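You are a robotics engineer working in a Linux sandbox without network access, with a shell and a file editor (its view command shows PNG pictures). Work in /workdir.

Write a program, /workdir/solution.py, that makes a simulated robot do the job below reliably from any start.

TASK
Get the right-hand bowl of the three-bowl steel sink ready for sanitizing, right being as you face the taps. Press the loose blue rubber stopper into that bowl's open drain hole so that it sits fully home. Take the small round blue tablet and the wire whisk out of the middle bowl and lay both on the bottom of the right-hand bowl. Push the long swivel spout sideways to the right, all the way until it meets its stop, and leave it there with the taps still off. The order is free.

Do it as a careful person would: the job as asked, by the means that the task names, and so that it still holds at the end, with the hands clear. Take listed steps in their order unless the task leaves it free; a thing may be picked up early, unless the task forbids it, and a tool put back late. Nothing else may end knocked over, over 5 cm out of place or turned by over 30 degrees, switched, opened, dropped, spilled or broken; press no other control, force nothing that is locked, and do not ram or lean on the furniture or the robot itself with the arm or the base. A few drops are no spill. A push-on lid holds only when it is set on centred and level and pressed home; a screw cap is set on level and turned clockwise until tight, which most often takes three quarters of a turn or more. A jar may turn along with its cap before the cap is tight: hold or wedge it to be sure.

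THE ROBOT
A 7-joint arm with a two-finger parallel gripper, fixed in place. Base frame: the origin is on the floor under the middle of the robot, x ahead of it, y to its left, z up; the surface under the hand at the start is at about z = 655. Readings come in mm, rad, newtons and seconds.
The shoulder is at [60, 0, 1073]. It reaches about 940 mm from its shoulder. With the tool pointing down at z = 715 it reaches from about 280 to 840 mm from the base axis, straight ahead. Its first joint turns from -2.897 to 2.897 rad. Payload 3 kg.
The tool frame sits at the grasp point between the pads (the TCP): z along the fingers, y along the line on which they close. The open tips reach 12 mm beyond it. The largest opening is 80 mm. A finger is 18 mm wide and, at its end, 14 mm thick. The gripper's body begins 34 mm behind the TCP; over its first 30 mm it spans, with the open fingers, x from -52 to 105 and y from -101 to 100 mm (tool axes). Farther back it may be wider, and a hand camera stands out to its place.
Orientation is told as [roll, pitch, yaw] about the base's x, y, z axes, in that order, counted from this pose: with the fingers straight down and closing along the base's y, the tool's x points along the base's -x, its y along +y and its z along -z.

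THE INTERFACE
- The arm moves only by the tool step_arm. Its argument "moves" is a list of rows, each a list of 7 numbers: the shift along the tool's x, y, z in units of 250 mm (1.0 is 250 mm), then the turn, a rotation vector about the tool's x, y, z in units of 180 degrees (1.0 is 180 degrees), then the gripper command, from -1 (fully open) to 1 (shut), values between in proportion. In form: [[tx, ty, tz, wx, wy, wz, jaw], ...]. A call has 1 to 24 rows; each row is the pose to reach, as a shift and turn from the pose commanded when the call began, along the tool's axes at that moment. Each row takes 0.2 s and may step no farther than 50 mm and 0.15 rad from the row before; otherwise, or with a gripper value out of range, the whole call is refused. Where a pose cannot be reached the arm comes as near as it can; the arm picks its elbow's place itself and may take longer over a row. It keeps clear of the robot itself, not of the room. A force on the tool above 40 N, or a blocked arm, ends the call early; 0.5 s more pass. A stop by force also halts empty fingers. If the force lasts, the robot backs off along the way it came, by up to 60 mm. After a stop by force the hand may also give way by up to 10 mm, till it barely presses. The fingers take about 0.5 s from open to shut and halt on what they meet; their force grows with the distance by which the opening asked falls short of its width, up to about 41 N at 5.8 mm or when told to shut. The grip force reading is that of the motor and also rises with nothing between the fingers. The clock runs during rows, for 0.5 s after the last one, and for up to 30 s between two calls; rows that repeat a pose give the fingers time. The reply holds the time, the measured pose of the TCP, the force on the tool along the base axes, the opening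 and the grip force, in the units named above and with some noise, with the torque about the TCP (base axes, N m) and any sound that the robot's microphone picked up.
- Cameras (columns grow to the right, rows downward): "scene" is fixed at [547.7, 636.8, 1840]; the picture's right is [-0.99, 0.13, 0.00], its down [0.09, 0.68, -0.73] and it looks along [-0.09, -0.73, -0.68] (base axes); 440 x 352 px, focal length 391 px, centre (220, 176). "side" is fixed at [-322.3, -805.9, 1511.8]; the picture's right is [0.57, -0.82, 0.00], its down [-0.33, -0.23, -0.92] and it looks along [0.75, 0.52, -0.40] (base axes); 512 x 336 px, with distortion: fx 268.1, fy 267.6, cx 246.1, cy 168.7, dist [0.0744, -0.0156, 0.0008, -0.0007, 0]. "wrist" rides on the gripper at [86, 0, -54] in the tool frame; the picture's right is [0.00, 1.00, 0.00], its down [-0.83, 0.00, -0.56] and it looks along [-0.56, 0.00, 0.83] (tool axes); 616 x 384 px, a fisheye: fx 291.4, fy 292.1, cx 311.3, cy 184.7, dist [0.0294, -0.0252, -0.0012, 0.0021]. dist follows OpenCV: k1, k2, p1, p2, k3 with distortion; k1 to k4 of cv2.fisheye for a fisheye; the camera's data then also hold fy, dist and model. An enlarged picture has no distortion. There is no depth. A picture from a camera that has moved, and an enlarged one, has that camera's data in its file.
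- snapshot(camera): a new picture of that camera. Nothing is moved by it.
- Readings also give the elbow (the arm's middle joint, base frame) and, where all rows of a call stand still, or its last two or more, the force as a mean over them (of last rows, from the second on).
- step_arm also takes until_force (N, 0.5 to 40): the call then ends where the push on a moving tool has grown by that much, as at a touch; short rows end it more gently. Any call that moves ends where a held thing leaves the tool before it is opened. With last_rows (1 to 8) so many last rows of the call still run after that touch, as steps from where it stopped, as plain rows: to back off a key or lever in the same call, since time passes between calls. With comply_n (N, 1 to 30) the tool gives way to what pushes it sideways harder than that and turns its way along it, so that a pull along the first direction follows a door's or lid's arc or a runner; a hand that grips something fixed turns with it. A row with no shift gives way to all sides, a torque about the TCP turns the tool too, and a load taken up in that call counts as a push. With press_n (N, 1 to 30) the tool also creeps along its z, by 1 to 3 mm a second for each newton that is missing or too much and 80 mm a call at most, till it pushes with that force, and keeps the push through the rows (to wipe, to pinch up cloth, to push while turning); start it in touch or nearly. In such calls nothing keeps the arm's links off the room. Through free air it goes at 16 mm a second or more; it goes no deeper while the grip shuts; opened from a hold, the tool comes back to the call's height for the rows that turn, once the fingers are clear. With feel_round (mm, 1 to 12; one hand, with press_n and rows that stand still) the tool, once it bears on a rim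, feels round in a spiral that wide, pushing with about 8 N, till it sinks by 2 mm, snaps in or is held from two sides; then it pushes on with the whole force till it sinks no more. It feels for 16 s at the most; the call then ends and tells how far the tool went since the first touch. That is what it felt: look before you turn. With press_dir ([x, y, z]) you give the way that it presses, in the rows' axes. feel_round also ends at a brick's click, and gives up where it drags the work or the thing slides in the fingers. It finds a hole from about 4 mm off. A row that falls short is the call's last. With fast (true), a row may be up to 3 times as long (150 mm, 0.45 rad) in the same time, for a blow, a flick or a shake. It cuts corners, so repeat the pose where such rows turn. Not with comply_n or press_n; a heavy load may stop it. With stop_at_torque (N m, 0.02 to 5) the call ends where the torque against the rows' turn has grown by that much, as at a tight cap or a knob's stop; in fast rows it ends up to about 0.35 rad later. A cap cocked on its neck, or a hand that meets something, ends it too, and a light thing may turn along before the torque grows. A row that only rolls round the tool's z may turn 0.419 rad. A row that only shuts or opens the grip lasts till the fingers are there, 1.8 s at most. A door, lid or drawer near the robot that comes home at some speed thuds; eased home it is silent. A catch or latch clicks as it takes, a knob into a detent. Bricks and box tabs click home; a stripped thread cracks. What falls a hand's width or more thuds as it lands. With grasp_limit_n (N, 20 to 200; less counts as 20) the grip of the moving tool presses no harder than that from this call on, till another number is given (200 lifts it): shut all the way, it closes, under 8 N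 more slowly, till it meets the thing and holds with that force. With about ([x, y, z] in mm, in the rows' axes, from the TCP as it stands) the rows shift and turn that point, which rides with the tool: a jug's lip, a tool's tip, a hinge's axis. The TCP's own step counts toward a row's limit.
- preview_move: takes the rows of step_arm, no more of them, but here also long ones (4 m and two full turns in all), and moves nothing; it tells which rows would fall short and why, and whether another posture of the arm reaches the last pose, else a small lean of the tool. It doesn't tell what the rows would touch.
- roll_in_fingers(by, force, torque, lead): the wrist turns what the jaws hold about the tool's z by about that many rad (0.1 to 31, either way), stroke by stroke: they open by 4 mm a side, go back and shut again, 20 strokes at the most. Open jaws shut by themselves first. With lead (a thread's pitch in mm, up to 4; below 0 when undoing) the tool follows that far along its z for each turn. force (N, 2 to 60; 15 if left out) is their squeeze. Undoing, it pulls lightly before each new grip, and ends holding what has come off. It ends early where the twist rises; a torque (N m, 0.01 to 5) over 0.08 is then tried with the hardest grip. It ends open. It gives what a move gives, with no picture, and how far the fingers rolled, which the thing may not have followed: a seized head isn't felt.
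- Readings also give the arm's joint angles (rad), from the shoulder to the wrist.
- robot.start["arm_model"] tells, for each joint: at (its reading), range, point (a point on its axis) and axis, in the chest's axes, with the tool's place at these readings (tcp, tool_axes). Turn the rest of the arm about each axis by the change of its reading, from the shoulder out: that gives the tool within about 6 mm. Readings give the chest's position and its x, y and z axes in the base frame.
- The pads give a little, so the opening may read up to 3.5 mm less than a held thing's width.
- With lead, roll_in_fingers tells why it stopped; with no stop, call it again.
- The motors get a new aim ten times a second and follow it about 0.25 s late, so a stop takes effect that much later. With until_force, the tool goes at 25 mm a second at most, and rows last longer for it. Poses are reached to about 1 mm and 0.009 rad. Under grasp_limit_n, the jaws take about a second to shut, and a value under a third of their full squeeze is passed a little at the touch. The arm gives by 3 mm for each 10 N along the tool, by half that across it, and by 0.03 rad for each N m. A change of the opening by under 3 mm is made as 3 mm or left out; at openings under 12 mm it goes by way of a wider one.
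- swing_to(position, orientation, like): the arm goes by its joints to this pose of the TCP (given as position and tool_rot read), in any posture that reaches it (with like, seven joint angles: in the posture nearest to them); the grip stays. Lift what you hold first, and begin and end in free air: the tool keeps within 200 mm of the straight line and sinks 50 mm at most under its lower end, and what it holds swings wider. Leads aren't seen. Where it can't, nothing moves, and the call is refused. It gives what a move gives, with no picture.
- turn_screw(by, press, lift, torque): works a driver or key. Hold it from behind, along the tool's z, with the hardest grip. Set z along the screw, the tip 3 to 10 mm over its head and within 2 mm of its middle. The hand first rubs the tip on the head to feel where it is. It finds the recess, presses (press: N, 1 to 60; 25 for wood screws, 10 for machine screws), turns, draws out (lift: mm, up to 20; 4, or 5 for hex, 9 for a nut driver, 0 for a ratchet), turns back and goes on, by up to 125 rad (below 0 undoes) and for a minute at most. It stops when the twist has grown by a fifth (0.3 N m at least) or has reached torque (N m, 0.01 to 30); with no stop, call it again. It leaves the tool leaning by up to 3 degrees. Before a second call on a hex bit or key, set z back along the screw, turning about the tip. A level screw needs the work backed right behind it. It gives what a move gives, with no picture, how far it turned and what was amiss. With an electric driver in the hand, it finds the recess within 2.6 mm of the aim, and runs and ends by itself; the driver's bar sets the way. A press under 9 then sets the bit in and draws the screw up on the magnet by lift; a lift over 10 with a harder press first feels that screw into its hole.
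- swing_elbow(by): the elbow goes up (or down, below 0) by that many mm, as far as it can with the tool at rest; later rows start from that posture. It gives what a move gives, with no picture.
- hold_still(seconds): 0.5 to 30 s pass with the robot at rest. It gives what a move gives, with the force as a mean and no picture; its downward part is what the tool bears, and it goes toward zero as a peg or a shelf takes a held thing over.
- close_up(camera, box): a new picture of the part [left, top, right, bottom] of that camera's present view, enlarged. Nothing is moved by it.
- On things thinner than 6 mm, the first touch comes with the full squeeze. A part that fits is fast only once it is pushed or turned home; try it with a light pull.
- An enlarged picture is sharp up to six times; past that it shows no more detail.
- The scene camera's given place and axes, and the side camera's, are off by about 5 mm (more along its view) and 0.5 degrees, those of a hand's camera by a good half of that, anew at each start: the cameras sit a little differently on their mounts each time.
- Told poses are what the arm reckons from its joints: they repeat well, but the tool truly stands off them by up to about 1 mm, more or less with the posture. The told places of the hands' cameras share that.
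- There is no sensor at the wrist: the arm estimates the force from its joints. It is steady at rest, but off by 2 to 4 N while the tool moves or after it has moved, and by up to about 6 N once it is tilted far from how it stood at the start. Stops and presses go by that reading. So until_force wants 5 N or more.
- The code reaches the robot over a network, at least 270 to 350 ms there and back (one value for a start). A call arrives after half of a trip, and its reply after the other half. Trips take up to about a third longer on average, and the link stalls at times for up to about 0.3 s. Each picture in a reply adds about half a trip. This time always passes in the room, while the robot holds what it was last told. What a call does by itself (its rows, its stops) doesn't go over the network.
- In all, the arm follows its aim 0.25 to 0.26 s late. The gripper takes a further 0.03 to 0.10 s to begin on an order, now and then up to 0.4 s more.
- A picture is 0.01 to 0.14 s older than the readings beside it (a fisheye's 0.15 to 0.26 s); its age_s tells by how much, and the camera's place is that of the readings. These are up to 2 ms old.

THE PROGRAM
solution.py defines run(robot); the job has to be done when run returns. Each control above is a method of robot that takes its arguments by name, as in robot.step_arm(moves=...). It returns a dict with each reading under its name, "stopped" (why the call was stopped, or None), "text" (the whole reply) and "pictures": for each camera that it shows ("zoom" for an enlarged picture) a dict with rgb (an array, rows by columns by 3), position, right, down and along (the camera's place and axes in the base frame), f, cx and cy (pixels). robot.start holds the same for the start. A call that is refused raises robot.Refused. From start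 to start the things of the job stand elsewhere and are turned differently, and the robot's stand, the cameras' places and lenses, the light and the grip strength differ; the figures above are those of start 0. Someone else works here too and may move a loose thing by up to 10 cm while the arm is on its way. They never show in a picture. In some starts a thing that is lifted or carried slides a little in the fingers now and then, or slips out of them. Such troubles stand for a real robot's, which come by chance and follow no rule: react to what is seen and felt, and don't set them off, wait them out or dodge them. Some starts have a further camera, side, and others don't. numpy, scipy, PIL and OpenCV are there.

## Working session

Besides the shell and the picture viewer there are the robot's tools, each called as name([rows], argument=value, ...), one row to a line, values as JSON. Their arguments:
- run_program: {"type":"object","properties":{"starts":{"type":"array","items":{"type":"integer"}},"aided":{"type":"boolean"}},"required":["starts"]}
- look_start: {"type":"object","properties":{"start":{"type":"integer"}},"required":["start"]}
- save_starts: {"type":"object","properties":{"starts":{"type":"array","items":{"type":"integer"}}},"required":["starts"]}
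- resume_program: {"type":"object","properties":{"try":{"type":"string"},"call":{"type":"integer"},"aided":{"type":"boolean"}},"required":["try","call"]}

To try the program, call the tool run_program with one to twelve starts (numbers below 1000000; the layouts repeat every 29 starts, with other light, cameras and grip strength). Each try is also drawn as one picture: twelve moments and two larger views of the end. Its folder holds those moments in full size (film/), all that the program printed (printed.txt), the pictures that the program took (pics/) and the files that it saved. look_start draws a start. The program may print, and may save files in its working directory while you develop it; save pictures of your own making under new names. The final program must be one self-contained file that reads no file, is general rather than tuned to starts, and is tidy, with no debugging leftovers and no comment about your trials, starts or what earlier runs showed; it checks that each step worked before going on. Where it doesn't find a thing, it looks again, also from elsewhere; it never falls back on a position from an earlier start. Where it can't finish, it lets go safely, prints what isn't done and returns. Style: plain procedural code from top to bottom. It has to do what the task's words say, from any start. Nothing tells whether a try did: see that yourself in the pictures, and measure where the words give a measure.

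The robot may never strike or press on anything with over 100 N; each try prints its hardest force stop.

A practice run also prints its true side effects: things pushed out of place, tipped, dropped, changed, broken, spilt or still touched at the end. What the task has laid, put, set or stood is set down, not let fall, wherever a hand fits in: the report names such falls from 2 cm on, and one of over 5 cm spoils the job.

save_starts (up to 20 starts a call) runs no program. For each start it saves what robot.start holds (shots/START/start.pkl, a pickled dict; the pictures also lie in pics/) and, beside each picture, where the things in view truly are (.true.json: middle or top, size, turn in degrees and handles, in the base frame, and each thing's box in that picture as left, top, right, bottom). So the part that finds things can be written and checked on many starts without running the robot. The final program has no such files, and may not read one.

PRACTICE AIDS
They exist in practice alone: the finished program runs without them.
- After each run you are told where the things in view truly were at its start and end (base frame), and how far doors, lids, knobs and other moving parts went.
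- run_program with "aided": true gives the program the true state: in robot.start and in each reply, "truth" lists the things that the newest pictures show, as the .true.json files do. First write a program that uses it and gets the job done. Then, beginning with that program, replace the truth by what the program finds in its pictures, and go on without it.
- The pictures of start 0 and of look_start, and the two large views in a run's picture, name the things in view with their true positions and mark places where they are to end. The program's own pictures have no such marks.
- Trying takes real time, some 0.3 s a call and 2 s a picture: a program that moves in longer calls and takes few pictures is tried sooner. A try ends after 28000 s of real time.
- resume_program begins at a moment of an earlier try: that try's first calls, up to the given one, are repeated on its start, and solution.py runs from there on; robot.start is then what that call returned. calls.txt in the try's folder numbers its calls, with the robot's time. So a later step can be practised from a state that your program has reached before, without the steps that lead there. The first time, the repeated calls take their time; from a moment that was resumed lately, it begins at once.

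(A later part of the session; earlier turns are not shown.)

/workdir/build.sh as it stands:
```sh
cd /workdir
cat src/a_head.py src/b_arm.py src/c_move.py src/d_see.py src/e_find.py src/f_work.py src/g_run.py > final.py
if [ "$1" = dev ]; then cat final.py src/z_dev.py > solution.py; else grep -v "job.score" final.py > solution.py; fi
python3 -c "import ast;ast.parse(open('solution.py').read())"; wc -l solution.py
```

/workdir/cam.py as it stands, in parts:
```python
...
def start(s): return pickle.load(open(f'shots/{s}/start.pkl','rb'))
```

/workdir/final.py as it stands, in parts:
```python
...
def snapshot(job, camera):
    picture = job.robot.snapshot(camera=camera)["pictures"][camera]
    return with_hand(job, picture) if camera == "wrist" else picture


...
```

```bash
cd /workdir && cat src/f_work.py
```

```text
# ---------------------------------------------------------------- the things as obstacles

def plug_balls(centre, foot):
    rim = np.c_[centre + 32 * heading(np.arange(8) * np.pi / 4), np.full((8, 2), [foot + 6, 10])]
    return np.concatenate([rim, [[*centre, foot + 26, 8], [*centre, foot + 38, 18]]])


def whisk_balls(whisk):
    along, height, radius = (np.interp(np.linspace(WHISK[0, 0], WHISK[-1, 0], 14), WHISK[:, 0], c) for c in WHISK.T)
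    return np.c_[whisk.centre + along[:, None] * heading(whisk.angle), BOTTOM + height, radius]


def obstacles(job, but):
    """Balls for all that lies in the bowls, save the thing named."""
    balls = [plug_balls(MIDDLE, GRATE)]
    if job.plug is not None and but != "plug":
        balls.append(plug_balls(job.plug.centre, job.plug.foot))
    if job.tablet is not None and but != "tablet":
        balls.append([[*job.tablet.centre, BOTTOM + 2, 13]])
    if job.whisk is not None and but != "whisk":
        balls.append(whisk_balls(job.whisk))
    return np.concatenate(balls)


def in_tool_frame(job, balls):
    return np.c_[(balls[:, :3] - job.position) @ job.tool, balls[:, 3]]


# ---------------------------------------------------------------- taking and setting down

def tip_drop(axes, opening):
    """How far the lowest corner of the fingers lies below the TCP."""
    return np.abs(axes[..., 2, :]) @ np.array([PAD_HALF_WIDTH, opening / 2 + FINGER_THICKNESS, TIP])


def plug_grips(job):
    def family(n):
        axes = hand_axes(n[:, 0], n[:, 1])
        position = np.array([*job.plug.centre, job.plug.foot + PLUG_HEIGHT - 7]) - PAD_MIDDLE * axes[:, :, 2]
        return position, axes, finger_balls(56), 25 * np.abs(n[:, 1])
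    return best_poses(job, family, [-4, -0.9], [4, 0.9], obstacles(job, "plug"))


def tablet_grips(job):
    def family(n):
        axes = hand_axes(n[:, 0], n[:, 1])
        position = np.array([*job.tablet.centre, 0]) - (TIP - 2) * axes[:, :, 2] + 5 * np.sin(n[:, 1:2]) * axes[:, :, 0]
        position[:, 2] = BOTTOM + 1.2 + tip_drop(axes, 0)
        return position, axes, slim_fingers(38), 25 * np.abs(n[:, 1]) + 60 * np.maximum(n[:, 1] - 0.6, 0) ** 2
    return best_poses(job, family, [-4, -0.65], [4, 0.9], obstacles(job, "tablet"))


def way_to_whisk(job, stretch, opening, roll, things):
    """A way to a grip across the whisk; `stretch` is the least, the best and the greatest distance along it."""
    def family(n):
        axes = hand_axes(job.whisk.angle + np.pi * (n[:, 0] > 0), n[:, 1], n[:, 2])
        height = BOTTOM + np.interp(n[:, 3], *WHISK.T[:2])
        middle = np.c_[job.whisk.centre + n[:, 3:4] * heading(job.whisk.angle), height]
        position = middle - PAD_MIDDLE * axes[:, :, 2]
        position[:, 2] = np.maximum(position[:, 2], BOTTOM + 1.5 + tip_drop(axes, opening))
        cost = 25 * np.abs(n[:, 1]) + 50 * np.abs(n[:, 2]) + np.abs(n[:, 3] - stretch[1]) / 3
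        return position, axes, finger_balls(opening), cost
    goals = best_poses(job, family, [-1, -0.5, -roll, stretch[0]], [1, 0.5, roll, stretch[2]], things)
    return plan_way(job, goals, things)


def come_over(job, name, way, opening):
    """Go down to just above a thing and look at it again; gives the goal, set right by what is seen.

    Where a close look has just failed and the thing still shows at the same place from above, that place counts.
    """
    go_down(job, way, opening)
    planned = getattr(job, name)
    confirmed = job.doubted is not None and np.linalg.norm(job.doubted - planned.centre) < 8
    seen = planned if confirmed else look_closely(job, name)
    job.doubted = planned.centre
    if seen is None:
        raise Setback(f"the {name} does not show from close by")
    spin = turn(2, (seen.angle - planned.angle + np.pi) % (2 * np.pi) - np.pi)
    position = np.array([*seen.centre, 0]) + spin @ (way.corners[0][0] - [*planned.centre, 0])
    goal = position, spin @ way.corners[0][1]
    poses = poses_along((job.position, job.tool), [(position + 35 * UP, goal[1]), goal], 20)
    room = rehearse(job, job.q, poses, way.riders, way.things)[1]
    if np.linalg.norm(position - way.corners[0][0]) > 25 or room < min(8, way.room - 5):
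        raise Setback(f"the {name} has moved")
    setattr(job, name, seen)
    job.doubted = None
    return goal


def lower(job, position, axes):
    """Ease down to a pose; a touch is taken for arrival when it comes within 3 mm of it."""
    touched = not (move(job, [(position + 35 * UP, axes)], pace=12, until_force=10)
                   and move(job, [(position, axes)], pace=3, until_force=7))
    if job.position[2] > position[2] + 3:
        raise Setback("met something on the way down")
    if touched:
        move(job, [(job.position + 1.5 * UP, job.tool)])


def take(job, name, way, opening, widths, force):
    """Go down to a thing, shut the fingers on it and check by their opening that they have it."""
    lower(job, *come_over(job, name, way, opening))
    job.taken = SimpleNamespace(way=way, opening=opening, height=job.position[2])
    width = set_fingers(job, 0.0, grasp_limit_n=force)
    if not widths[0] < width < widths[1]:
        raise Setback(f"the fingers missed the {name} (opening {width:.0f} mm)")


def check_hold(job, name):
    if job.reply["opening"] < 6:
        raise Setback(f"the {name} slipped out")


def let_go(job):
    set_fingers(job, job.taken.opening)
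    job.load, job.taken = np.zeros((0, 4)), None


def back_out(job):
    """After a setback: set down what is still held, open the fingers and rise out of the bowl."""
    if job.taken is not None:
        if job.reply["opening"] >= 6:
            if job.position[2] > RIM:
                go_down(job, job.taken.way)
            move(job, [(np.array([*job.position[:2], job.taken.height]), job.tool)], pace=4, until_force=8)
        let_go(job)
    go_up(job)


def plan_rest(job, name):
    """A way to a free place on the right-hand bowl's bottom for what the hand has just gripped there."""
    height, held, riders = job.position[2], job.tool, np.concatenate([finger_balls(44), job.load])

    def family(n):
        cost = np.abs(np.hypot(*n[:, :2].T) - 110) / 30
        return np.c_[n[:, :2], np.full(len(n), height)], turn(2, n[:, 2]) @ held, riders, cost

    things = np.concatenate([obstacles(job, name), [[*RIGHT, GRATE, 55]]])
    return plan_way(job, best_poses(job, family, [-170, -150, -4], [170, 150, 4], things), things)


def carry_over(job, name):
    """Lift what the hand has gripped over the divider and set it down in the right-hand bowl."""
    way = plan_rest(job, name)
    if way.room < LEAST_ROOM:
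        raise Setback(f"no free place for the {name}")
    setattr(job, name, None)
    go_up(job)
    check_hold(job, name)
    go_down(job, way)
    check_hold(job, name)
    position, axes = way.corners[0]
    move(job, [(position + 25 * UP, axes)], pace=10, until_force=7)
    for _ in range(3):
        if job.position[2] > position[2] + 3:
            check_hold(job, name)
            move(job, [(position - 0.3 * UP, axes)], pace=2.5, until_force=7)
    check_hold(job, name)
    let_go(job)
    job.laid.add(name)


def draw(job, way, start, shift):
    """Draw the hand along the bottom, as far as the arm has room and nothing holds it back."""
    poses = poses_along((start, job.tool), [(start + [*shift, 0], job.tool)], 2)
    while rehearse(job, job.q, poses[::-4][::-1], way.riders)[1] < min(5, way.room - 3):
        del poses[-4:]
    step_through(job, poses, until_force=12)


def drag(job, name, centre, shift, lead, height):
    """Draw a thing along under one finger of the open hand, which reaches where a grip does not.

    The finger bears on it at that height, and if there is room, `lead` mm ahead of `centre`.
    A whisk may roll ahead as the finger comes down; it is then pushed from behind.
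    """
    things = obstacles(job, name)
    if name == "plug":
        things = np.concatenate([things, plug_balls(centre, BOTTOM)[-2:]])

    def family(n):
        axes = hand_axes(n[:, 0], n[:, 1], n[:, 2])
        edge = np.c_[-PAD_HALF_WIDTH * np.tanh(20 * n[:, 1]), np.sign(n[:, 3]) * (WIDE + FINGER_THICKNESS) / 2,
                     np.full(len(n), TIP)]
        spot = np.c_[centre + lead * heading(n[:, 4]), np.full(len(n), BOTTOM + height)]
        cost = 10 * np.abs(n[:, 1]) + 30 * np.abs(n[:, 2]) - 8 * heading(n[:, 4]) @ shift / np.linalg.norm(shift)
        return spot - (axes @ edge[..., None])[..., 0], axes, slim_fingers(WIDE), cost

    goals = best_poses(job, family, [-4, -1.1, -0.05, -1, -4], [4, 1.1, 0.05, 1, 4], things, enough=20)
    way = plan_way(job, goals, things)
    position, axes = come_over(job, name, way, WIDE)
    lower(job, position + 4 * UP, axes)
    touched = not move(job, [(position - max(6, height / 4) * UP, axes)], pace=1, until_force=6)
    if not touched and name != "whisk":
        raise Setback(f"the finger missed the {name}")
    setattr(job, name, None)
    start = job.position - 1.5 * UP
    move(job, [(start, axes)])
    draw(job, way, start, shift)


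def drag_disc(job, name, lead, height):
    """Drag a round thing away from the walls, toward its bowl's drain."""
    thing = getattr(job, name)
    inward = bowl_of(thing) - thing.centre
    length = min(55, np.linalg.norm(inward) - 95)
    if length < 10:
        raise Setback(f"no room for the hand at the {name}")
    drag(job, name, thing.centre, length * inward / np.linalg.norm(inward), lead, height)


def move_tablet(job):
    way = plan_way(job, tablet_grips(job), obstacles(job, "tablet"))
    if way.room < LEAST_ROOM:
        return drag_disc(job, "tablet", 0, TABLET_HEIGHT)
    take(job, "tablet", way, 38, (6, 27), 25)
    job.load = in_tool_frame(job, np.array([[*job.tablet.centre, BOTTOM + 5, TABLET_RADIUS]]))
    carry_over(job, "tablet")


def rake_whisk(job):
    """Draw the whisk away from a wall with the shut fingers set behind it; False if that cannot help."""
    whisk = job.whisk
    along, bowl, things = heading(whisk.angle), bowl_of(whisk), obstacles(job, "whisk")
    across = np.array([-along[1], along[0]])
    across *= np.sign(across @ (bowl - whisk.centre))
    if across @ (bowl - whisk.centre) < 95:
        return False
    hand = np.concatenate([finger_balls(0), BALLS[BALL_LINK == 7, 1:]])

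    def family(n):
        axes = hand_axes(n[:, 0], n[:, 1])
        tips = whisk.centre + n[:, 2:3] * along - n[:, 3:4] * across
        position = np.c_[tips - TIP * axes[:, :2, 2], BOTTOM + 5 + tip_drop(axes, 0)]
        gap = gap_between(position[:, None] + hand[:, :3] @ axes.transpose(0, 2, 1), hand[:, 3], whisk_balls(whisk))
        cost = 10 * np.abs(n[:, 1]) + np.abs(n[:, 2] + 45) / 8 + n[:, 3] / 10 + 3 * np.maximum(-gap, 0)
        return position, axes, slim_fingers(0), cost

    way = plan_way(job, best_poses(job, family, [-4, -0.65, -120, 17], [4, 0.8, 120, 60], things, enough=20), things)
    if way.room < LEAST_ROOM:
        return False
    position, axes = way.corners[0]
    job.whisk = None
    go_down(job, way, 0.0)
    lower(job, position, axes)
    draw(job, way, position, across * np.clip(across @ (bowl - whisk.centre) + way.numbers[3] - 70, 35, 100))
    move(job, [(job.position - 4 * np.array([*across, 0]), job.tool)])
    return True


def plan_tow(job, whisk, things):
    """Corner poses that slide the whisk, held by its wires, to where its handle can be gripped, or else nearer.

    The ways are searched step by step on a lattice of shifts and turns.
    """
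    load = in_tool_frame(job, whisk_balls(whisk) - [0, 0, 0, 4])
    riders, start, size = np.concatenate([slim_fingers(WIDE), load]), (0, 0, 0), np.array([16, 16, 0.12])

    def pose(cells):
        return job.position + 3 * UP + cells * size * [1, 1, 0], turn(2, (cells * size)[..., 2]) @ job.tool

    ways, front, tried = {start: [start]}, {start: job.q}, {start}
    while True:
        origins = {tuple(np.add(cell, step) - 1): cell for cell in front for step in np.ndindex(3, 3, 3)}
        cells = [cell for cell in origins if cell not in tried]
        if not cells:
            break
        tried.update(cells)
        before = [origins[cell] for cell in cells]
        q = np.array([front[cell] for cell in before])
        q, room = rehearse(job, q, between(pose(before), pose(cells), 2), riders, things)
        front = {cell: posture for cell, posture, gap in zip(cells, q, room) if gap > LEAST_ROOM}
        ways.update({cell: ways[origins[cell]] + [cell] for cell in front})
    ends = list(ways) * 2
    position, axes = pose(ends)
    yaw = whisk.angle + (ends * size)[:, 2] + np.repeat([0, np.pi], len(ways))
    grips = hand_axes(yaw, job.random.uniform(-0.2, 0.2, len(ends)))
    q, reached = postures(job, position + axes @ load[4, :3], grips)
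    room = np.where(reached, clearance(job, q, finger_balls(44), things), 0).clip(0, 30)
    far = np.linalg.norm((position - shoulder_of(job))[:, :2], axis=1).clip(740)
    aside = np.abs(position[:, :2] - bowl_of(whisk)).max(1).clip(100)
    best = np.argmax(10 * room * (room > 15) - far - aside - [len(ways[end]) for end in ends])
    job.score = room[best], len(ways), len(tried), len(ways[ends[best]])
    return [pose(cell) for cell in ways[ends[best]]]


def tow_whisk(job):
    """Take the whisk lightly by its wires and slide it along the bottom; False if they cannot be gripped."""
    things = obstacles(job, "whisk")
    way = way_to_whisk(job, WIRES, WIDE, 0.35, things)
    if way.room < 2 * LEAST_ROOM:
        return False
    take(job, "whisk", way, WIDE, (35, 60), 20)
    whisk, job.whisk = job.whisk, None
    move(job, plan_tow(job, whisk, things), pace=6, until_force=15)
    let_go(job)
    return True


def roll_whisk(job):
    """Roll the whisk's wires under one finger toward the front of the bowl, past the drain."""
    wires, bowl = job.whisk.centre + WIRES[1] * heading(job.whisk.angle), bowl_of(job.whisk)
    ahead = bowl + [-120, np.copysign(120, wires[1] - bowl[1])] - wires
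    drag(job, "whisk", wires, 75 * ahead / np.linalg.norm(ahead), -9, 2 * WHISK[-1, 2])


def move_whisk(job):
    """Carry the whisk over by its handle, or else bring the handle within the hand's reach."""
    way = way_to_whisk(job, HANDLE, 44, 0.2, np.concatenate([obstacles(job, "whisk"), whisk_balls(job.whisk)[9:]]))
    if way.room >= 10:
        take(job, "whisk", way, 44, (12, 25), 200)
        job.load = in_tool_frame(job, whisk_balls(job.whisk))
        carry_over(job, "whisk")
    elif not (rake_whisk(job) or tow_whisk(job)):
        roll_whisk(job)


def plan_slide(job, things):
    """Corner poses that take the gripped stopper, low over the bottom and turning as need be, to its seat."""
    count, start, grip = 600, job.plug.centre, job.position - [*job.plug.centre, job.plug.foot]
    angle, share = 3 * job.random.uniform(-1, 1, count) ** 3, job.random.uniform(0, 1, count)
    detour = job.random.uniform(-150, 150, (count, 2)) * job.random.uniform(0, 1, (count, 1))
    lift = job.random.choice([15, 70], count)

    def held_at(place, height, spin):
        foot = np.c_[np.broadcast_to(place, (count, 2)), np.broadcast_to(height, count)]
        return foot + turn(2, spin) @ grip, turn(2, spin) @ job.tool

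    corners = [held_at(start, BOTTOM + lift, 0 * angle), held_at(start / 2 + detour, BOTTOM + lift, share * angle),
               held_at(RIGHT, BOTTOM + lift, angle), held_at(RIGHT, GRATE, angle)]
    poses = corners[:1] + [pose for a, b, n in zip(corners, corners[1:], (8, 8, 3)) for pose in between(a, b, n)]
    room = rehearse(job, np.tile(job.q, (count, 1)), poses, riders_now(job), things)[1]
    best = np.argmax(np.minimum(room, 25) - 3 * np.abs(angle) - lift / 6 - np.linalg.norm(detour, axis=1) / 25)
    if room[best] < LEAST_ROOM:
        raise Setback("no clear way to the drain")
    return [(position[best], axes[best]) for position, axes in corners]


def place_plug(job):
    """Take the stopper by its knob, carry it over the bottom, and lower and press it into the drain."""
    things = obstacles(job, "plug")
    way = plan_way(job, plug_grips(job), things)
    if way.room < 2 * LEAST_ROOM:
        return drag_disc(job, "plug", 31, PLUG_DISC)
    take(job, "plug", way, 56, (14, 31), 200)
    job.load = in_tool_frame(job, plug_balls(job.plug.centre, job.plug.foot) - [0, 0, 0, 12])
    *corners, (position, axes) = plan_slide(job, things)
    job.plug = None
    if not move(job, corners + [(position + 28 * UP, axes)], pace=12):
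        raise Setback(f"stopped on the way to the drain ({job.reply['stopped']})")
    check_hold(job, "plug")
    move(job, [(position + 3 * UP, axes)], pace=2.5, until_force=8)
    move(job, [(job.position - 12 * UP, axes)], pace=0.8, until_force=20)
    let_go(job)


def press_plug(job):
    """Press on the knob with the shut fingers; True if they come down freely to its height when it is home."""
    way = way_to_drain(job, 0.0, obstacles(job, "plug"))
    go_down(job, way, 0.0)
    position, axes = way.corners[0]
    for _ in range(2):
        move(job, [(position + 22 * UP, axes)], pace=12)
        free = move(job, [(position, axes)], pace=2, until_force=7)
        move(job, [(position - 5 * UP, axes)], pace=1, until_force=30)
        if free:
            return True
    return False


# ---------------------------------------------------------------- the spout

def plan_push(job):
    """A posture above the spout's left side, the tool's pose beside it for any angle and lift, and the room."""
    first, last = job.spout[0] + 0.15, SPOUT_TRAVEL[1]
    farther = max(first, last, key=lambda angle: np.linalg.norm(spout_points(angle)[-1] - shoulder_of(job)))

    def pose(n, angle, lift=0.0):
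        axes = turn(2, (first - angle) * n[..., 3]) @ hand_axes(n[..., 0], n[..., 1])
        tips = [*PIVOT, SPOUT[3, 1] - 14 + lift] + n[..., 2:3] * [-np.cos(angle), np.sin(angle), 0]
        return tips - TIP * axes[..., 2], axes

    def tube(angle):
        return np.c_[spout_points(min(angle - 0.08, job.spout[0])), np.full(40, 6.0)]

    def family(n):
        return *pose(n, farther, 60), finger_balls(0), 25 * np.abs(n[:, 1]) + np.abs(n[:, 2] - 265) / 5

    goals = best_poses(job, family, [-4, -1.5, 230, 0], [4, 1.5, 305, 1], spout=tube(farther), enough=20, keep=80)
    back = [pose(goals.numbers, angle, 60) for angle in np.linspace(farther, first, 22)]
    top = rehearse(job, goals.q, back, finger_balls(0))[0]
    q, room = top, goals.room
    for angle, lift in [(first, 60), (first, 30)] + [(angle, 0) for angle in np.linspace(first, last, 22)]:
        q, gap = rehearse(job, q, [pose(goals.numbers, angle, lift)], finger_balls(0), spout=tube(angle))
        room = np.minimum(room, gap)
    best = np.argmax(np.minimum(room, 20) - goals.cost - awkwardness(job, top) - awkwardness(job, q))
    job.score = goals.numbers[best].round(2), room[best]
    return top[best], lambda angle, lift=0.0: pose(goals.numbers[best], angle, lift), room[best]


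def hook_spout(job):
    """Push a far-off spout part of the way round with the left finger of the open hand, which straddles it.

    Each station of the move is the spout's angle, the finger's gap from it and how far the hand is drawn back.
    """
    first, last = job.spout[0], max(job.spout[0] - 0.55, SPOUT_TRAVEL[1] + 0.1)
    stations = [(first, 15, 65), (first, 15, 30), (first, 15, 0), *[(a, 0, 0) for a in np.linspace(first, last, 8)],
                (last, 15, 0), (last, 15, 65)]

    def pose(n, angle, gap, lift):
        side = np.sign(n[..., :1])
        axes = hand_axes(np.pi * (n[..., 0] < 0) - first + n[..., 1], n[..., 2], n[..., 3])
        contact = [*PIVOT, SPOUT[3, 1]] + n[..., 4:] * [-np.cos(angle), np.sin(angle), 0]
        return contact - side * (WIDE / 2 - 12 - gap) * axes[..., 1] + (6 - lift) * axes[..., 2], axes

    def family(n):
        return *pose(n, first, 15, 0), finger_balls(WIDE), 15 * np.abs(n[:, 2]) + 15 * np.abs(n[:, 3])

    def tube(angle):
        return np.c_[spout_points(angle), np.full(40, 6.0)]

    goals = best_poses(job, family, [-1, 0, -0.5, -0.75, 250], [1, 0.4, 0.5, 0.75, 300], spout=tube(first), keep=80)
    top, room = rehearse(job, goals.q, [pose(goals.numbers, *station) for station in stations[2::-1]],
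                         finger_balls(WIDE), spout=tube(first))
    q = top
    for station in stations:
        q, gap = rehearse(job, q, [pose(goals.numbers, *station)], finger_balls(WIDE), spout=tube(station[0]))
        room = np.minimum(room, gap)
    best = np.argmax(np.minimum(room, 20) - goals.cost)
    job.score = goals.numbers[best].round(2), room[best]
    if room[best] < LEAST_ROOM:
        raise Setback("no room to push the spout")
    poses = [pose(goals.numbers[best], *station) for station in stations]
    go_up(job)
    set_fingers(job, WIDE)
    travel(job, top[best])
    job.spout = list(np.linspace(last, first, 6))
    if move(job, poses[:3], pace=5, until_force=8):
        move(job, poses[3:-1], pace=5)
    move(job, [(job.position - 65 * job.tool[:, 2], job.tool)], pace=10)


def push_spout(job):
    """Push the spout with the side of the shut fingers, round to the right until it goes no farther."""
    def angle_now():
        tips = job.position + TIP * job.tool[:, 2]
        return np.arctan2(tips[1] - PIVOT[1], PIVOT[0] - tips[0])

    top, pose, room = plan_push(job)
    if room < LEAST_ROOM:
        return hook_spout(job)
    first, last = job.spout[0] + 0.15, SPOUT_TRAVEL[1]
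    go_up(job)
    set_fingers(job, 0.0)
    travel(job, top)
    if not move(job, [pose(first, 60), pose(first)], pace=5, until_force=8):
        raise Setback("met something beside the spout")
    job.spout = list(np.linspace(last, job.spout[0], 12))
    if step_through(job, [pose(angle) for angle in np.arange(first, last + 0.22, -0.02)[1:]]):
        friction, extra = np.hypot(*job.reply["ft_force"][:2]), 0.0
        for _ in range(4):
            before = angle_now()
            poses = [pose(angle) for angle in np.arange(before, last - 0.02, -0.005)[1:]]
            if step_through(job, poses, until_force=min(10 + extra, 36)) or before - angle_now() < 0.006:
                break
            extra = friction
    back = angle_now() + 0.06
    move(job, [pose(back), pose(back, 60)], pace=10)
```

```bash
cd /workdir && ls runs/027_start188 runs/027_start188/film && tail -50 runs/027_start188/calls.txt | cut -c1-260
```

```text
runs/027_start188:
calls.txt
film
film.png
pics
printed.txt
solution.py

runs/027_start188/film:
00_0s.png
01_19s.png
02_44s.png
03_66s.png
04_97s.png
05_121s.png
06_158s.png
07_187s.png
08_236s.png
09_283s.png
10_351s.png
11_392s.png
103 267.7 s close_up
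104 270.7 s step_arm
105 274.0 s step_arm
106 275.6 s step_arm
107 279.3 s step_arm
108 282.9 s step_arm
109 285.5 s swing_to
110 288.0 s swing_to
111 291.1 s step_arm
112 293.9 s step_arm
113 296.7 s step_arm
114 298.3 s step_arm
115 300.4 s step_arm
116 303.6 s step_arm
117 305.9 s swing_to
118 307.5 s step_arm
119 307.9 s close_up
120 311.9 s step_arm
121 314.6 s swing_to
122 316.0 s swing_to
123 317.7 s swing_to
124 320.9 s step_arm
125 323.3 s step_arm
126 324.6 s swing_to
127 327.6 s step_arm
128 330.0 s step_arm
129 331.8 s swing_to
130 335.0 s step_arm
131 337.4 s step_arm
132 340.6 s swing_to
133 343.7 s step_arm
134 346.0 s step_arm
135 348.2 s swing_to
136 351.1 s step_arm
137 354.1 s swing_to
138 356.4 s swing_to
139 358.0 s swing_to
140 360.6 s step_arm
141 361.0 s close_up
142 364.9 s step_arm
143 368.9 s swing_to
144 370.7 s swing_to
145 373.1 s swing_to
146 376.2 s step_arm
147 379.4 s step_arm
148 381.1 s swing_to
149 384.3 s step_arm
150 386.7 s step_arm
151 389.1 s swing_to
152 392.1 s step_arm
```

```bash
cd /workdir && sed -n 55,104p runs/027_start188/calls.txt | tr '\n' ';' ; echo; ls runs/027_start188/pics | tr '\n' ' '; cat src/z_dev.py; cat src/e_find.py
```

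```text
55 138.9 s step_arm;56 139.2 s close_up;57 141.7 s step_arm;58 144.3 s step_arm;59 147.1 s swing_to;60 149.6 s swing_to;61 151.3 s step_arm;62 151.7 s close_up;63 158.1 s swing_to;64 161.3 s step_arm;65 161.6 s close_up;66 164.2 s step_arm;67 167.3 s step_arm;68 169.4 s step_arm;69 173.2 s step_arm;70 177.2 s step_arm;71 179.2 s swing_to;72 181.3 s swing_to;73 184.4 s step_arm;74 187.1 s step_arm;75 190.1 s step_arm;76 191.7 s step_arm;77 193.9 s step_arm;78 197.4 s step_arm;79 200.3 s swing_to;80 201.9 s step_arm;81 202.3 s close_up;82 206.3 s swing_to;83 208.6 s swing_to;84 210.1 s step_arm;85 210.4 s close_up;86 218.4 s swing_to;87 220.9 s swing_to;88 224.6 s step_arm;89 226.8 s step_arm;90 230.0 s step_arm;91 235.6 s step_arm;92 240.5 s step_arm;93 241.5 s step_arm;94 243.7 s step_arm;95 247.3 s step_arm;96 251.2 s swing_to;97 254.0 s swing_to;98 255.8 s step_arm;99 256.1 s close_up;100 261.3 s swing_to;101 264.1 s swing_to;102 267.4 s step_arm;103 267.7 s close_up;104 270.7 s step_arm;
000_scene.json 000_scene.png 000_side.json 000_side.png 000_wrist.json 000_wrist.png 004_zoom.json 004_zoom.png 005_wrist.json 005_wrist.png 010_zoom.json 010_zoom.png 011_zoom.json 011_zoom.png 018_zoom.json 018_zoom.png 027_zoom.json 027_zoom.png 033_zoom.json 033_zoom.png 037_zoom.json 037_zoom.png 055_zoom.json 055_zoom.png 069_zoom.json 069_zoom.png 074_zoom.json 074_zoom.png 082_zoom.json 082_zoom.png 086_zoom.json 086_zoom.png 106_zoom.json 106_zoom.png 111_zoom.json 111_zoom.png 128_zoom.json 128_zoom.png 133_zoom.json 133_zoom.png 151_zoom.json 151_zoom.png 176_zoom.json 176_zoom.png 

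import pickle, time, traceback
DEV=SimpleNamespace(pics=[],truth=[],O=None,F=None,depth=0)
NAMES={'plug':'sink stopper','tablet':'sanitizer tablet','whisk':'whisk'}
def tr(job,name):
    for t in DEV.truth:
        if t['name']==NAMES[name]:
            c=(np.array(t['centre'])-job.origin)@job.axes
            if name=='plug' and c[1]>300: continue
            return SimpleNamespace(centre=c[:2],z=c[2],tilt=t['tilt'],angle=np.radians(t['yaw'])-np.arctan2(job.axes[1,0],job.axes[0,0]) if name=='whisk' else 0.0)
class Spy:
    def __init__(s,robot): s.r=robot; s.start=robot.start; s.Refused=robot.Refused
    def __getattr__(s,k):
        def f(**kw):
            r=getattr(s.r,k)(**kw)
            if r.get('pictures'): DEV.truth=r.get('truth',[])
            if k=='swing_to' and np.abs(np.array(r['joint angles'])-kw['like']).max()>0.15: print('      swing',np.round(kw['like'],2),r['joint angles'])
            if 'position' in r:
                extra=[l for l in r['text'].split('\n') if l.split(':')[0] not in ('time','position','tool_rot','ft_force','wrist_torque','grasp_force','joint angles','elbow','chest position','chest axes','opening','mean force','stops so far') and 'allow' not in l and not l.startswith('stopped')]
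                if r['stopped'] or extra: print('      !',k,r['time'],(r['stopped'] or '')[:90],r['position'],r['ft_force'],r['opening'],extra)
            return r
        return f
def wrap(name,after=None,quiet=False):
    f=globals()[name]
    def g(job,*a,**k):
        try: out=f(job,*a,**k)
        except Exception as e:
            if not quiet: print(' ',name,'FAILED',repr(e),job.position.round(1),'t',job.reply['time'])
            raise
        if not quiet: print(' ',name,[x for x in a if isinstance(x,str)],'->',out if isinstance(out,(bool,np.bool_,float)) else '','t',job.reply['time'],job.position.round(1),job.reply['opening'])
        if after: after(job,out,*a)
        return out
    globals()[name]=g
def keep(job,out,*a):
    DEV.pics.append(dict(picture=out,truth=DEV.truth,origin=job.origin,axes=job.axes,mount=job.mount,args=a,O=DEV.O,F=DEV.F))
def found(job,out,picture,bowl,name):
    t=tr(job,name)
    if t is not None and (t.centre[1]<231)!=(bowl is RIGHT): t=None
    if out is None and t is None: return
    print('    find',name,np.round(job.score,2),'seen',None if out is None else (out.centre.round(),round(np.degrees(out.angle))%360),
          'true',None if t is None else (t.centre.round(),round(t.z),t.tilt),'' if out is None or t is None else ('err',(out.centre-t.centre).round(1),round(np.degrees(out.angle-t.angle+np.pi)%360-180,1)))
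def fitted(job,out,*a):
    if DEV.O is not None: print('    fit',out,np.round(job.score,2),((job.origin-DEV.O)@DEV.F).round(1)[:2],np.degrees(turn_between(DEV.F,job.axes)[2]).round(2),job.mount.round(1))
def spouted(job,out,*a):
    print('    spout',None if out is None else np.degrees(out).round(1),np.round(job.score,2),[1.9-t['now'] for t in DEV.truth if t['name']=='sink spout'])
def planned(job,way,*a):
    if len(way.numbers)>1: print('    way',way.numbers.round(2),'room',round(way.room,1),round(way.high_room,1))
wrap('enlarge',keep,True); wrap('snapshot',keep,True); wrap('find',found,True); wrap('fit_sink',fitted,True); wrap('find_spout',spouted,True); wrap('plan_way',planned,True)
for n in ('locate_sink','locate_spout','measure_sink','take','place_plug','press_plug','rake_whisk','drag','tow_whisk','carry_over','push_spout','back_out'): wrap(n)
wrap('hook_spout',lambda job,out:print('    hook',job.score)); wrap('plan_push',lambda job,out:print('    push',job.score),True)
_run=run
import io,contextlib
def run(robot):
    np.set_printoptions(suppress=True,legacy='1.25')
    t=[t for t in robot.start.get('truth',[]) if t['name']=='sanitize sink']
    if t: DEV.O=np.array([*t[0]['top'][:2],0.]); DEV.F=turn(2,np.radians(t[0]['yaw']+90))
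    buf=io.StringIO()
    try:
        with contextlib.redirect_stdout(buf): _run(Spy(robot))
    finally:
        open('log.txt','w').write(buf.getvalue())
        print('\n'.join(l[:110] for l in buf.getvalue().split('\n') if l[:1] not in (' ','')))
        pickle.dump(DEV.pics,open('pics.pkl','wb'))


# ---------------------------------------------------------------- finding the sink

def heading(angle):
    return np.stack([np.cos(angle), np.sin(angle)], -1)


def shifted(layer, offset):
    """The layer as read `offset` cells away from each cell."""
    matrix = np.array([[1, 0, offset[0]], [0, 1, offset[1]]], float)
    return cv2.warpAffine(layer, matrix, layer.shape[1::-1], flags=cv2.INTER_LINEAR | cv2.WARP_INVERSE_MAP,
                          borderValue=(np.nan,) * 4)


def steps(layer, pairs, scale):
    """For each pair of offsets and each cell: how much higher the layer is at the first, from -1 to 1."""
    return np.array([np.tanh(np.nan_to_num(shifted(layer, a) - shifted(layer, b)) / scale) for a, b in pairs])


def ring(first, second, count=24):
    """Pairs of offsets at two distances, all round."""
    return heading(np.arange(count) * 2 * np.pi / count)[:, None] * np.array([[first], [second]])


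def grain(layer, smooth):
    """The way that the layer's edges run, as complex numbers at twice the angle of their normals."""
    right, left, below, above = (shifted(layer, offset) for offset in ((1, 0), (-1, 0), (0, 1), (0, -1)))
    slope = np.nan_to_num(right - left + 1j * (below - above))
    field = slope ** 2 / (np.abs(slope) ** 2 + 0.1 ** 2)
    return cv2.GaussianBlur(field.real, (0, 0), smooth) + 1j * cv2.GaussianBlur(field.imag, (0, 0), smooth)


def place_sink(job, pictures):
    """Fit the sink's rims and its three dark drains, the left one red, to the pictures; True if one fit stands out."""
    step = 6.0
    job.origin, job.axes = np.zeros(3), np.eye(3)
    grid = level_grid([400, 0], [1000, 1400], BOTTOM, step)
    plain, red, edges = 0, 0, 0
    for picture in pictures:
        r, g, b = cv2.split(cv2.GaussianBlur(sample(job, picture, grid), (0, 0), 0.8))
        dark = np.quantile(steps(np.maximum(g, b), ring(57 / step, 30 / step, 16), 0.4), 0.25, axis=0).clip(0)
        reddish = np.clip(2 * steps(r - g, ring(28 / step, 57 / step, 16), 0.4).mean(0), 0, 1)
        plain, red = plain + dark * (1 - reddish), red + dark * reddish
        edges = edges + grain(sample(job, picture, grid + (RIM - BOTTOM) * UP).mean(-1), 2.0)
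    plain, red = (np.sqrt(cv2.GaussianBlur(layer, (0, 0), 1.5)) for layer in (plain, red))
    across = np.array([[u, v] for v in (-231, 231, 693, 1155) for u in np.linspace(-200, 200, 9)])
    along = np.array([[u, v] for u in (-260, 260) for v in np.linspace(-150, 1075, 18)])
    fits = []
    for yaw in np.radians(np.arange(-180, 180, 0.5)):
        pitch = MIDDLE[1] * heading(yaw + np.pi / 2)
        right, left = np.nan_to_num([shifted(plain, -pitch / step), shifted(red, pitch / step)])
        drains = plain * (right + left) * ((grid[..., :2] - job.shoulder[:2]) @ heading(yaw) > 330)
        origin = grid[np.unravel_index(np.argmax(drains), drains.shape)][:2] - pitch
        rims = 1.0
        for points, sign in ((along, 1), (across, -1)):
            cells = np.round((origin + points @ turn(2, yaw)[:2, :2].T - grid[0, 0, :2]) / step).astype(int)
            column, row = np.clip(cells, 0, np.array(edges.shape[::-1]) - 1).T
            rims *= max(0, sign * (edges[row, column] * np.exp(-2j * yaw)).real.mean())
        fits.append([drains.max() * rims, *origin, yaw])
    fits = np.array(fits)
    best = fits[np.argmax(fits[:, 0])]
    rival = fits[np.linalg.norm(fits[:, 1:3] - best[1:3], axis=1) > 150, 0].max()
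    if best[0] < max(0.02, 2.5 * rival):
        return False
    job.origin, job.axes = np.array([*best[1:3], 0]), turn(2, best[3])
    return True


def summit(grid, score):
    """Where a score is highest, to a fraction of a cell, and how high it is there."""
    score = cv2.GaussianBlur(score.astype(np.float32), (0, 0), 1.0)
    top = grid[np.unravel_index(np.argmax(score), score.shape)]
    weight = (score - 0.85 * score.max()).clip(1e-9) * (np.linalg.norm(grid - top, axis=-1) < 4)
    return np.average(grid.reshape(-1, 3), 0, weight.ravel()), score.max()


def find_drain(job, picture, bowl):
    """The middle of the open grate in the right-hand bowl, or of the black stopper's hole; None if not seen."""
    if bowl is RIGHT:
        grid = level_grid(bowl, 80, GRATE, 0.5)
        pairs = [np.array([[r, 0], [r, side]]) @ turn(2, k * np.pi / 4)[:2, :2] / 0.5
                 for k in range(8) for r in (17, 23, 29) for side in (-4, 4)]
    else:
        grid = level_grid(bowl, 90, GRATE + PLUG_DISC, 0.5)
        pairs = np.concatenate([ring(46.5 / 0.5, 42.5 / 0.5, 32), ring(52 / 0.5, 35 / 0.5, 16)])
    point, score = summit(grid, steps(sample(job, picture, grid).mean(-1), pairs, 0.6).mean(0))
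    job.score = score
    return point if score > 0.45 else None


def fit_sink(job, picture, bowl):
    """Add a sighting of a bowl's drain, and fit the sink's place and the hand camera's mount to all sightings."""
    point = find_drain(job, picture, bowl)
    if point is None:
        return False
    view = in_sink_frame(job, picture)
    distance = np.linalg.norm(point - view["place"])
    job.sightings.append((picture, np.array([*bowl, point[2]]), project(view, point),
                          distance / view["f"] / np.hypot(0.7, distance / 400)))
    origin, axes = job.origin, job.axes

    def misses(n):
        job.origin, job.axes, job.mount = origin + [*n[:2], 0], axes @ turn(2, n[2] / 1000), n[3:]
        seen = [(project(in_sink_frame(job, p), true) - pixel) * scale for p, true, pixel, scale in job.sightings]
        return np.concatenate([np.ravel(seen), n[:3] / 50, job.mount / [3, 3, 3, 5, 5, 5]])

    misses(least_squares(misses, np.r_[0, 0, 0, job.mount]).x)
    note(job, job.reply)
    return True


# ---------------------------------------------------------------- finding the things

def on_bottom(points, bowl, margin):
    return (np.abs(points[..., :2] - bowl) < HALF - margin).all(-1)


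def find_disc(job, picture, bowl, circles, blueness, beside=None):
    """The middle of a round thing that is so much bluer than the steel; None if there is none.

    `circles` are the radius and height of its blue top, and of one more edge above or below that.
    """
    (radius, height), (other_radius, other_height) = circles
    grid = level_grid(bowl, HALF + 10, height, 1.0)
    colours = sample(job, picture, grid)
    edge = steps(colours[..., 2] - colours[..., 0], ring(radius - 3.5, radius + 3.5), blueness)
    allowed = on_bottom(grid, bowl, radius - 8)
    if beside is not None:
        allowed &= np.linalg.norm(grid[..., :2] - beside.centre, axis=-1) > PLUG_RADIUS
    point, score = summit(grid, (edge.mean(0) + np.quantile(edge, 0.3, axis=0)) / 2 * allowed)
    job.score = score
    if score < 0.5:
        return None
    eye = in_sink_frame(job, picture)["place"]
    away = (point - eye)[:2] / (eye[2] - height)
    scale = (eye[2] - height) / (eye[2] - other_height)
    other = ring(scale * other_radius - 0.8, scale * other_radius + 0.8, 24)
    if other_height < height:
        other = other[other[:, 0] @ away < -2]
    pairs = np.concatenate([ring(radius - 0.8, radius + 0.8, 32), other + (scale - 1) * (point - eye)[:2]])
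    doubt = 5 + 12 * np.linalg.norm(away)
    grid = level_grid(point[:2], np.abs(pairs).max() + doubt + 2, height, 0.5)
    edge = np.abs(steps(sample(job, picture, grid), pairs / 0.5, 0.25)).mean((0, -1))
    point = summit(grid, edge * (np.linalg.norm(grid - point, axis=-1) < doubt))[0]
    return SimpleNamespace(centre=point[:2], angle=0.0)


def find_plug(job, picture):
    """The blue stopper, with the height of its foot: down in the drain, or on the bowl's bottom."""
    for foot in (GRATE, BOTTOM):
        plug = find_disc(job, picture, RIGHT, [(PLUG_RADIUS, foot + PLUG_DISC), (KNOB_RADIUS, foot + KNOB_EDGE)], 0.7)
        if plug is not None and (foot == BOTTOM or np.linalg.norm(plug.centre - RIGHT) < 8):
            plug.foot = foot
            return plug


def whisk_pattern(gap):
    """Rows of along, across, height, offset and weight: where the whisk shows fine detail, and where none."""
    along = np.arange(-129.0, 140, 7)
    width, height = np.interp(along, *WHISK_OUTLINE.T), np.interp(along, *WHISK.T[:2])
    wires, ones = along > HANDLE_END, np.ones(len(along))
    rows = [[[end, 0, z, offset, -1] for offset in (-8, 0, 8) for end, z in ((-143 - gap, 12), (142 + gap, 27))]]
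    for side in (-1, 1):
        rows.append(np.c_[along, side * (width - wires), height, 0 * ones, ones])
        rows.append(np.c_[along, side * width, height, side * gap * ones, -ones])
        rows.append(np.c_[along, side * width / 3, height, 0 * ones, ones / 2][wires])
    return np.concatenate(rows)


def find_whisk(job, picture, bowl, expected=None):
    """The whisk's middle and the way from its handle to its wires, by its fine detail on the smooth steel."""
    grid = level_grid(bowl, HALF, BOTTOM, 1.0)
    light = sample(job, picture, grid).mean(-1)
    detail = cv2.GaussianBlur(light, (0, 0), 0.6) - cv2.GaussianBlur(light, (0, 0), 1.8)
    detail = cv2.GaussianBlur(detail ** 2, (0, 0), 1.0)
    known = np.isfinite(detail) & on_bottom(grid, bowl, 7) & (np.linalg.norm(grid[..., :2] - bowl, axis=-1) > 50)
    if known.sum() < 2000:
        return None
    noise = max(0.012 ** 2, 8 * np.median(detail[known]))
    detail = np.where(known, detail / (detail + noise) - 0.3, 0).astype(np.float32)
    eye = in_sink_frame(job, picture)["place"]

    def fit(poses, layer, pattern):
        along, across, height, offset, weight = pattern.T
        middle, way = (poses[:, :2] - eye[:2]) @ [[1], [1j]], np.exp(1j * poses[:, 2:])
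        slant = np.hypot(1, (middle / way).imag / (eye[2] - BOTTOM - height))
        spots = (middle + way * (along + 1j * (across * slant + offset))) / (1 - height / (eye[2] - BOTTOM))
        spots = (spots + (eye - grid[0, 0])[:2] @ [1, 1j]).astype(np.complex64)
        return cv2.remap(layer, spots.real.copy(), spots.imag.copy(), cv2.INTER_LINEAR) @ weight / np.abs(weight).sum()

    poses = np.array([[*p[:2], a] for p in grid[::9, ::9].reshape(-1, 3) for a in np.arange(60) * np.pi / 30])
    poses = poses[on_bottom(poses[:, :2] + 130 * heading(poses[:, 2]), bowl, 0)
                  & on_bottom(poses[:, :2] - 130 * heading(poses[:, 2]), bowl, 0)]
    around = np.stack(np.meshgrid(*[np.arange(-2, 3)] * 3), -1).reshape(-1, 3) * [1, 1, 0.012]
    for spacing, keep in ((9, 40), (3, 12), (1, 1), (0.5, 1)):
        layer, pattern = cv2.GaussianBlur(detail, (0, 0), spacing / 2 + 0.5), whisk_pattern(5 + spacing)
        score = np.concatenate([fit(poses[i:i + 9000], layer, pattern) for i in range(0, len(poses), 9000)])
        favour = 1
        if expected is not None:
            off = np.hypot(np.linalg.norm(poses[:, :2] - expected.centre, axis=1),
                           100 * np.linalg.norm(heading(poses[:, 2]) - heading(expected.angle), axis=1))
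            favour = 1 + 0.3 * np.exp(-(off / 15) ** 2)
        best = poses[np.argsort(-score * favour)[:keep]]
        poses = (best[:, None] + around * spacing / 3).reshape(-1, 3)
    shown = pattern[pattern[:, 4] > 0]
    part = fit(best, known.astype(np.float32), shown)[0]
    job.score = (fit(best, layer, pattern)[0] / max(part, 0.01), part, fit(best, layer, shown)[0] / max(part, 0.01))
    if part < 0.25 or fit(best, layer, pattern)[0] < 0.16 * part or fit(best, layer, shown)[0] < 0.3 * part:
        return None
    return SimpleNamespace(centre=best[0, :2], angle=best[0, 2])


def find(job, picture, bowl, name):
    if name == "whisk":
        return find_whisk(job, picture, bowl, job.whisk)
    if name == "tablet":
        circles = [(TABLET_RADIUS, BOTTOM + TABLET_HEIGHT - 2), (TABLET_RADIUS, BOTTOM)]
        return find_disc(job, picture, bowl, circles, 0.3, job.plug)
    return find_plug(job, picture)


def find_spout(job, picture):
    """The angle at which both edges of the spout's tube fit the picture best; None if none stands out."""
    angles = np.radians(np.arange(-60, 60.1, 0.25))
    tubes = np.array([spout_points(angle)[10:-3] for angle in angles])
    across = np.cross(np.gradient(tubes, axis=1), tubes - in_sink_frame(job, picture)["place"])
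    across /= np.linalg.norm(across, axis=-1, keepdims=True)
    light = [sample(job, picture, tubes + offset * across).mean(-1) for offset in (-13, -6, 6, 13)]
    edges = np.tanh(np.nan_to_num([light[1] - light[0], light[2] - light[3]]) / 0.3)
    score = np.sqrt(np.abs(edges.reshape(2, len(angles), -1, 9).mean(-1)).mean(-1).prod(0))
    best = angles[np.argmax(score)]
    job.score = score.max(), score[np.abs(angles - best) > 0.15].max()
    return best if score.max() > 1.3 * score[np.abs(angles - best) > 0.15].max() else None


# ---------------------------------------------------------------- looking

def locate_sink(job):
    """Find the sink from where the hand starts, turning the hand for more pictures if need be."""
    pictures = [with_hand(job, p) if name == "wrist" else p for name, p in job.robot.start["pictures"].items()]
    for spin in (0.8, -1.6, -0.8, None):
        if place_sink(job, pictures):
            note(job, job.reply)
            return True
        if spin is not None:
            move(job, [(job.position, turn(2, spin) @ job.tool)], until_force=10)
            pictures += [snapshot(job, "wrist"), snapshot(job, "scene")]
    raise Setback("the sink was not found")


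def locate_spout(job):
    """Look down on the whole swing of the spout, from one place after another until it is seen."""
    for left in (450, 300, 600):
        go_look(job, np.array([20, 450, 1130]), [-280, left - 70, 1420], [60, left + 70, 1520], 0.0)
        if not job.sightings:
            fit_sink(job, enlarge(job, MIDDLE, 90), MIDDLE)
        angle = find_spout(job, snapshot(job, "wrist"))
        if angle is not None:
            job.spout = [angle]
            return True
    raise Setback("the spout was not found")


def measure_sink(job):
    """Sight both drains from above, then the open one close by from two sides, which shows how the camera sits."""
    go_look(job, np.array([0, 231, BOTTOM]), [-130, 200, 1150], [50, 260, 1250], job.yaw + np.pi)
    if not any([fit_sink(job, enlarge(job, bowl, 90), bowl) for bowl in (RIGHT, MIDDLE)]):
        raise Setback("the drains were not found")
    yaw = None
    for _ in range(2):
        go_up(job)
        way = way_to_drain(job, WIDE, yaw=yaw)
        go_down(job, way)
        fit_sink(job, enlarge(job, RIGHT, 90), RIGHT)
        yaw = way.numbers[0] + np.pi
    return True


def bowl_of(thing):
    return RIGHT if thing.centre[1] < MIDDLE[1] / 2 else MIDDLE


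def look_into(job, bowl, yaw=None):
    """Take a picture of a bowl's whole bottom and note what lies there."""
    go_look(job, np.array([*bowl, BOTTOM]), [-130, bowl[1] - 70, 1110], [50, bowl[1] + 70, 1210], yaw)
    picture = enlarge(job, bowl, HALF)
    for name in ("plug", "whisk", "tablet")[bowl is MIDDLE:]:
        seen, known = find(job, picture, bowl, name), getattr(job, name)
        if seen is not None or known is None or bowl_of(known) is bowl:
            setattr(job, name, seen)
    job.looked = bowl


def search(job, name, bowls):
    """Find a thing in one of the bowls, looking again with the hand turned if it is not seen at once."""
    for spin in (None, 1.5, -3.0):
        for bowl in bowls:
            if spin is not None or job.looked is not bowl:
                look_into(job, bowl, None if spin is None else job.yaw + spin)
            thing = getattr(job, name)
            if thing is not None and bowl_of(thing) is bowl:
                return thing
    raise Setback(f"the {name} was not found")


def look_closely(job, name):
    """Find a thing again from just above it."""
    thing = getattr(job, name)
    picture = enlarge(job, thing.centre, {"plug": 75, "tablet": 50, "whisk": 160}[name])
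    return find(job, picture, bowl_of(thing), name)
```

View /workdir/runs/027_start188/film/08_236s.png

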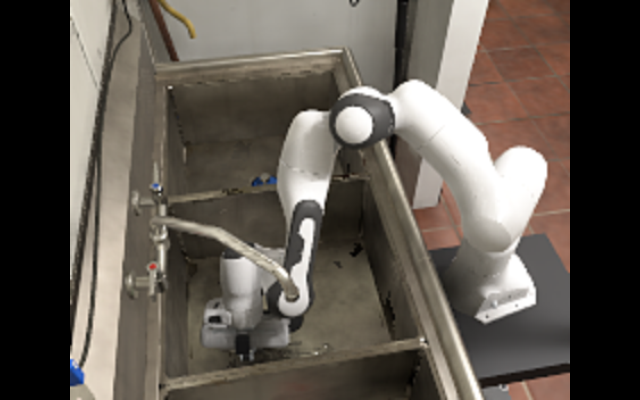

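```bash
cd /workdir && cp solution.py solution_v26.py && cp -r src src_v26 && sh build.sh dev
```

```text
1452 solution.py
```

run_program(starts=[188,193], aided=true)

```text
start 188: the program ran to its end; ended at 383 s after 139 calls; force stops 0; side effects: none; picture: runs/028_start188/film.png
truly, at the start (base frame, mm): sink stopper middle [389.0, -679.0, 681.0], turned -116.0 degrees; sanitize sink drain top [506.0, -512.0, 639.0], turned -90.0 degrees; sanitizer tablet middle [346.0, -91.0, 660.0], turned -21.0 degrees; sanitize sink top [506.0, -512.0, 655.0], turned -90.0 degrees; whisk middle [552.0, 78.0, 682.0], turned 172.0 degrees; sink spout middle [622.0, 62.0, 1142.0], turned to -45.0 degrees (shut -52.0, open 52.0)
truly, at the end (base frame, mm): sink stopper middle [505.0, -512.0, 665.0], turned -26.0 degrees; sanitize sink drain top [506.0, -512.0, 639.0], turned -90.0 degrees; sanitizer tablet middle [480.0, -622.0, 660.0], turned 130.0 degrees; sanitize sink top [506.0, -512.0, 655.0], turned -90.0 degrees; whisk middle [403.0, -517.0, 672.0], turned 91.0 degrees; sink spout middle [629.0, -193.0, 1142.0], turned to 52.0 degrees (shut -52.0, open 52.0)
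truly, parts that move: sink spout turns from -52 (shut) to 52 (open) degrees: -45 at the start, -45 to 52 on the way, 52 at the end; cold tap turns from 0 (shut) to 90 (open) degrees: 0 at the start, 0 to 0 on the way, 0 at the end; hot tap turns from 0 (shut) to 90 (open) degrees: 0 at the start, 0 to 0 on the way, 0 at the end; presoak button slides from 0 (shut) to 4 (open) mm: -0 at the start, -0 to -0 on the way, -0 at the end; pot soap knob turns from 0 (shut) to 90 (open) degrees: 0 at the start, 0 to 0 on the way, 0 at the end
Setback: met something on the way down
All done.

start 193: the program ran to its end; ended at 350 s after 122 calls; force stops 0; side effects: none; picture: runs/028_start193/film.png
truly, at the start (base frame, mm): sink stopper middle [311.0, -416.0, 681.0], turned 147.0 degrees; sanitize sink drain top [506.0, -512.0, 639.0], turned -90.0 degrees; sanitizer tablet middle [417.0, -204.0, 660.0], turned 57.0 degrees; sanitize sink top [506.0, -512.0, 655.0], turned -90.0 degrees; whisk middle [584.0, 25.0, 682.0], turned -90.0 degrees; sink spout middle [622.0, 62.0, 1142.0], turned to -45.0 degrees (shut -52.0, open 52.0)
truly, at the end (base frame, mm): sink stopper middle [507.0, -510.0, 665.0], turned 44.0 degrees; sanitize sink drain top [506.0, -512.0, 639.0], turned -90.0 degrees; sanitizer tablet middle [618.0, -515.0, 660.0], turned 177.0 degrees; sanitize sink top [506.0, -512.0, 655.0], turned -90.0 degrees; whisk middle [422.0, -464.0, 682.0], turned 64.0 degrees; sink spout middle [629.0, -193.0, 1142.0], turned to 52.0 degrees (shut -52.0, open 52.0)
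truly, parts that move: sink spout turns from -52 (shut) to 52 (open) degrees: -45 at the start, -45 to 52 on the way, 52 at the end; cold tap turns from 0 (shut) to 90 (open) degrees: 0 at the start, 0 to 0 on the way, 0 at the end; hot tap turns from 0 (shut) to 90 (open) degrees: 0 at the start, 0 to 0 on the way, 0 at the end; presoak button slides from 0 (shut) to 4 (open) mm: -0 at the start, -0 to -0 on the way, -0 at the end; pot soap knob turns from 0 (shut) to 90 (open) degrees: 0 at the start, 0 to 0 on the way, 0 at the end
All done.
```

```bash
cd /workdir && cat > solution.py <<'E'
def run(robot):
    print(robot.start["text"])
    robot.snapshot(camera="scene")
E
sed -n 55,110p runs/027_start193/calls.txt | tr '\n' ';'
```

```text
55 146.6 s step_arm;56 147.0 s close_up;57 152.6 s swing_to;58 155.6 s swing_to;59 158.9 s step_arm;60 159.4 s close_up;61 162.1 s step_arm;62 165.4 s step_arm;63 167.9 s step_arm;64 169.6 s step_arm;65 171.7 s step_arm;66 175.4 s step_arm;67 178.8 s swing_to;68 181.8 s swing_to;69 183.5 s step_arm;70 183.9 s close_up;71 191.3 s swing_to;72 205.6 s step_arm;73 206.0 s close_up;74 208.6 s step_arm;75 211.9 s step_arm;76 214.2 s step_arm;77 215.3 s step_arm;78 221.2 s step_arm;79 222.9 s step_arm;80 225.1 s step_arm;81 228.4 s step_arm;82 230.6 s swing_to;83 232.1 s step_arm;84 232.5 s close_up;85 239.1 s swing_to;86 253.2 s step_arm;87 253.6 s close_up;88 256.1 s step_arm;89 259.4 s step_arm;90 261.9 s step_arm;91 262.9 s step_arm;92 268.6 s step_arm;93 270.4 s step_arm;94 272.8 s step_arm;95 276.0 s step_arm;96 279.7 s swing_to;97 281.3 s step_arm;98 281.6 s close_up;99 287.7 s swing_to;100 291.0 s step_arm;101 291.5 s close_up;102 294.1 s step_arm;103 297.4 s step_arm;104 299.6 s step_arm;105 303.2 s step_arm;106 307.4 s step_arm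;107 309.7 s swing_to;108 311.7 s swing_to;109 313.5 s step_arm;110 315.8 s swing_to;
```

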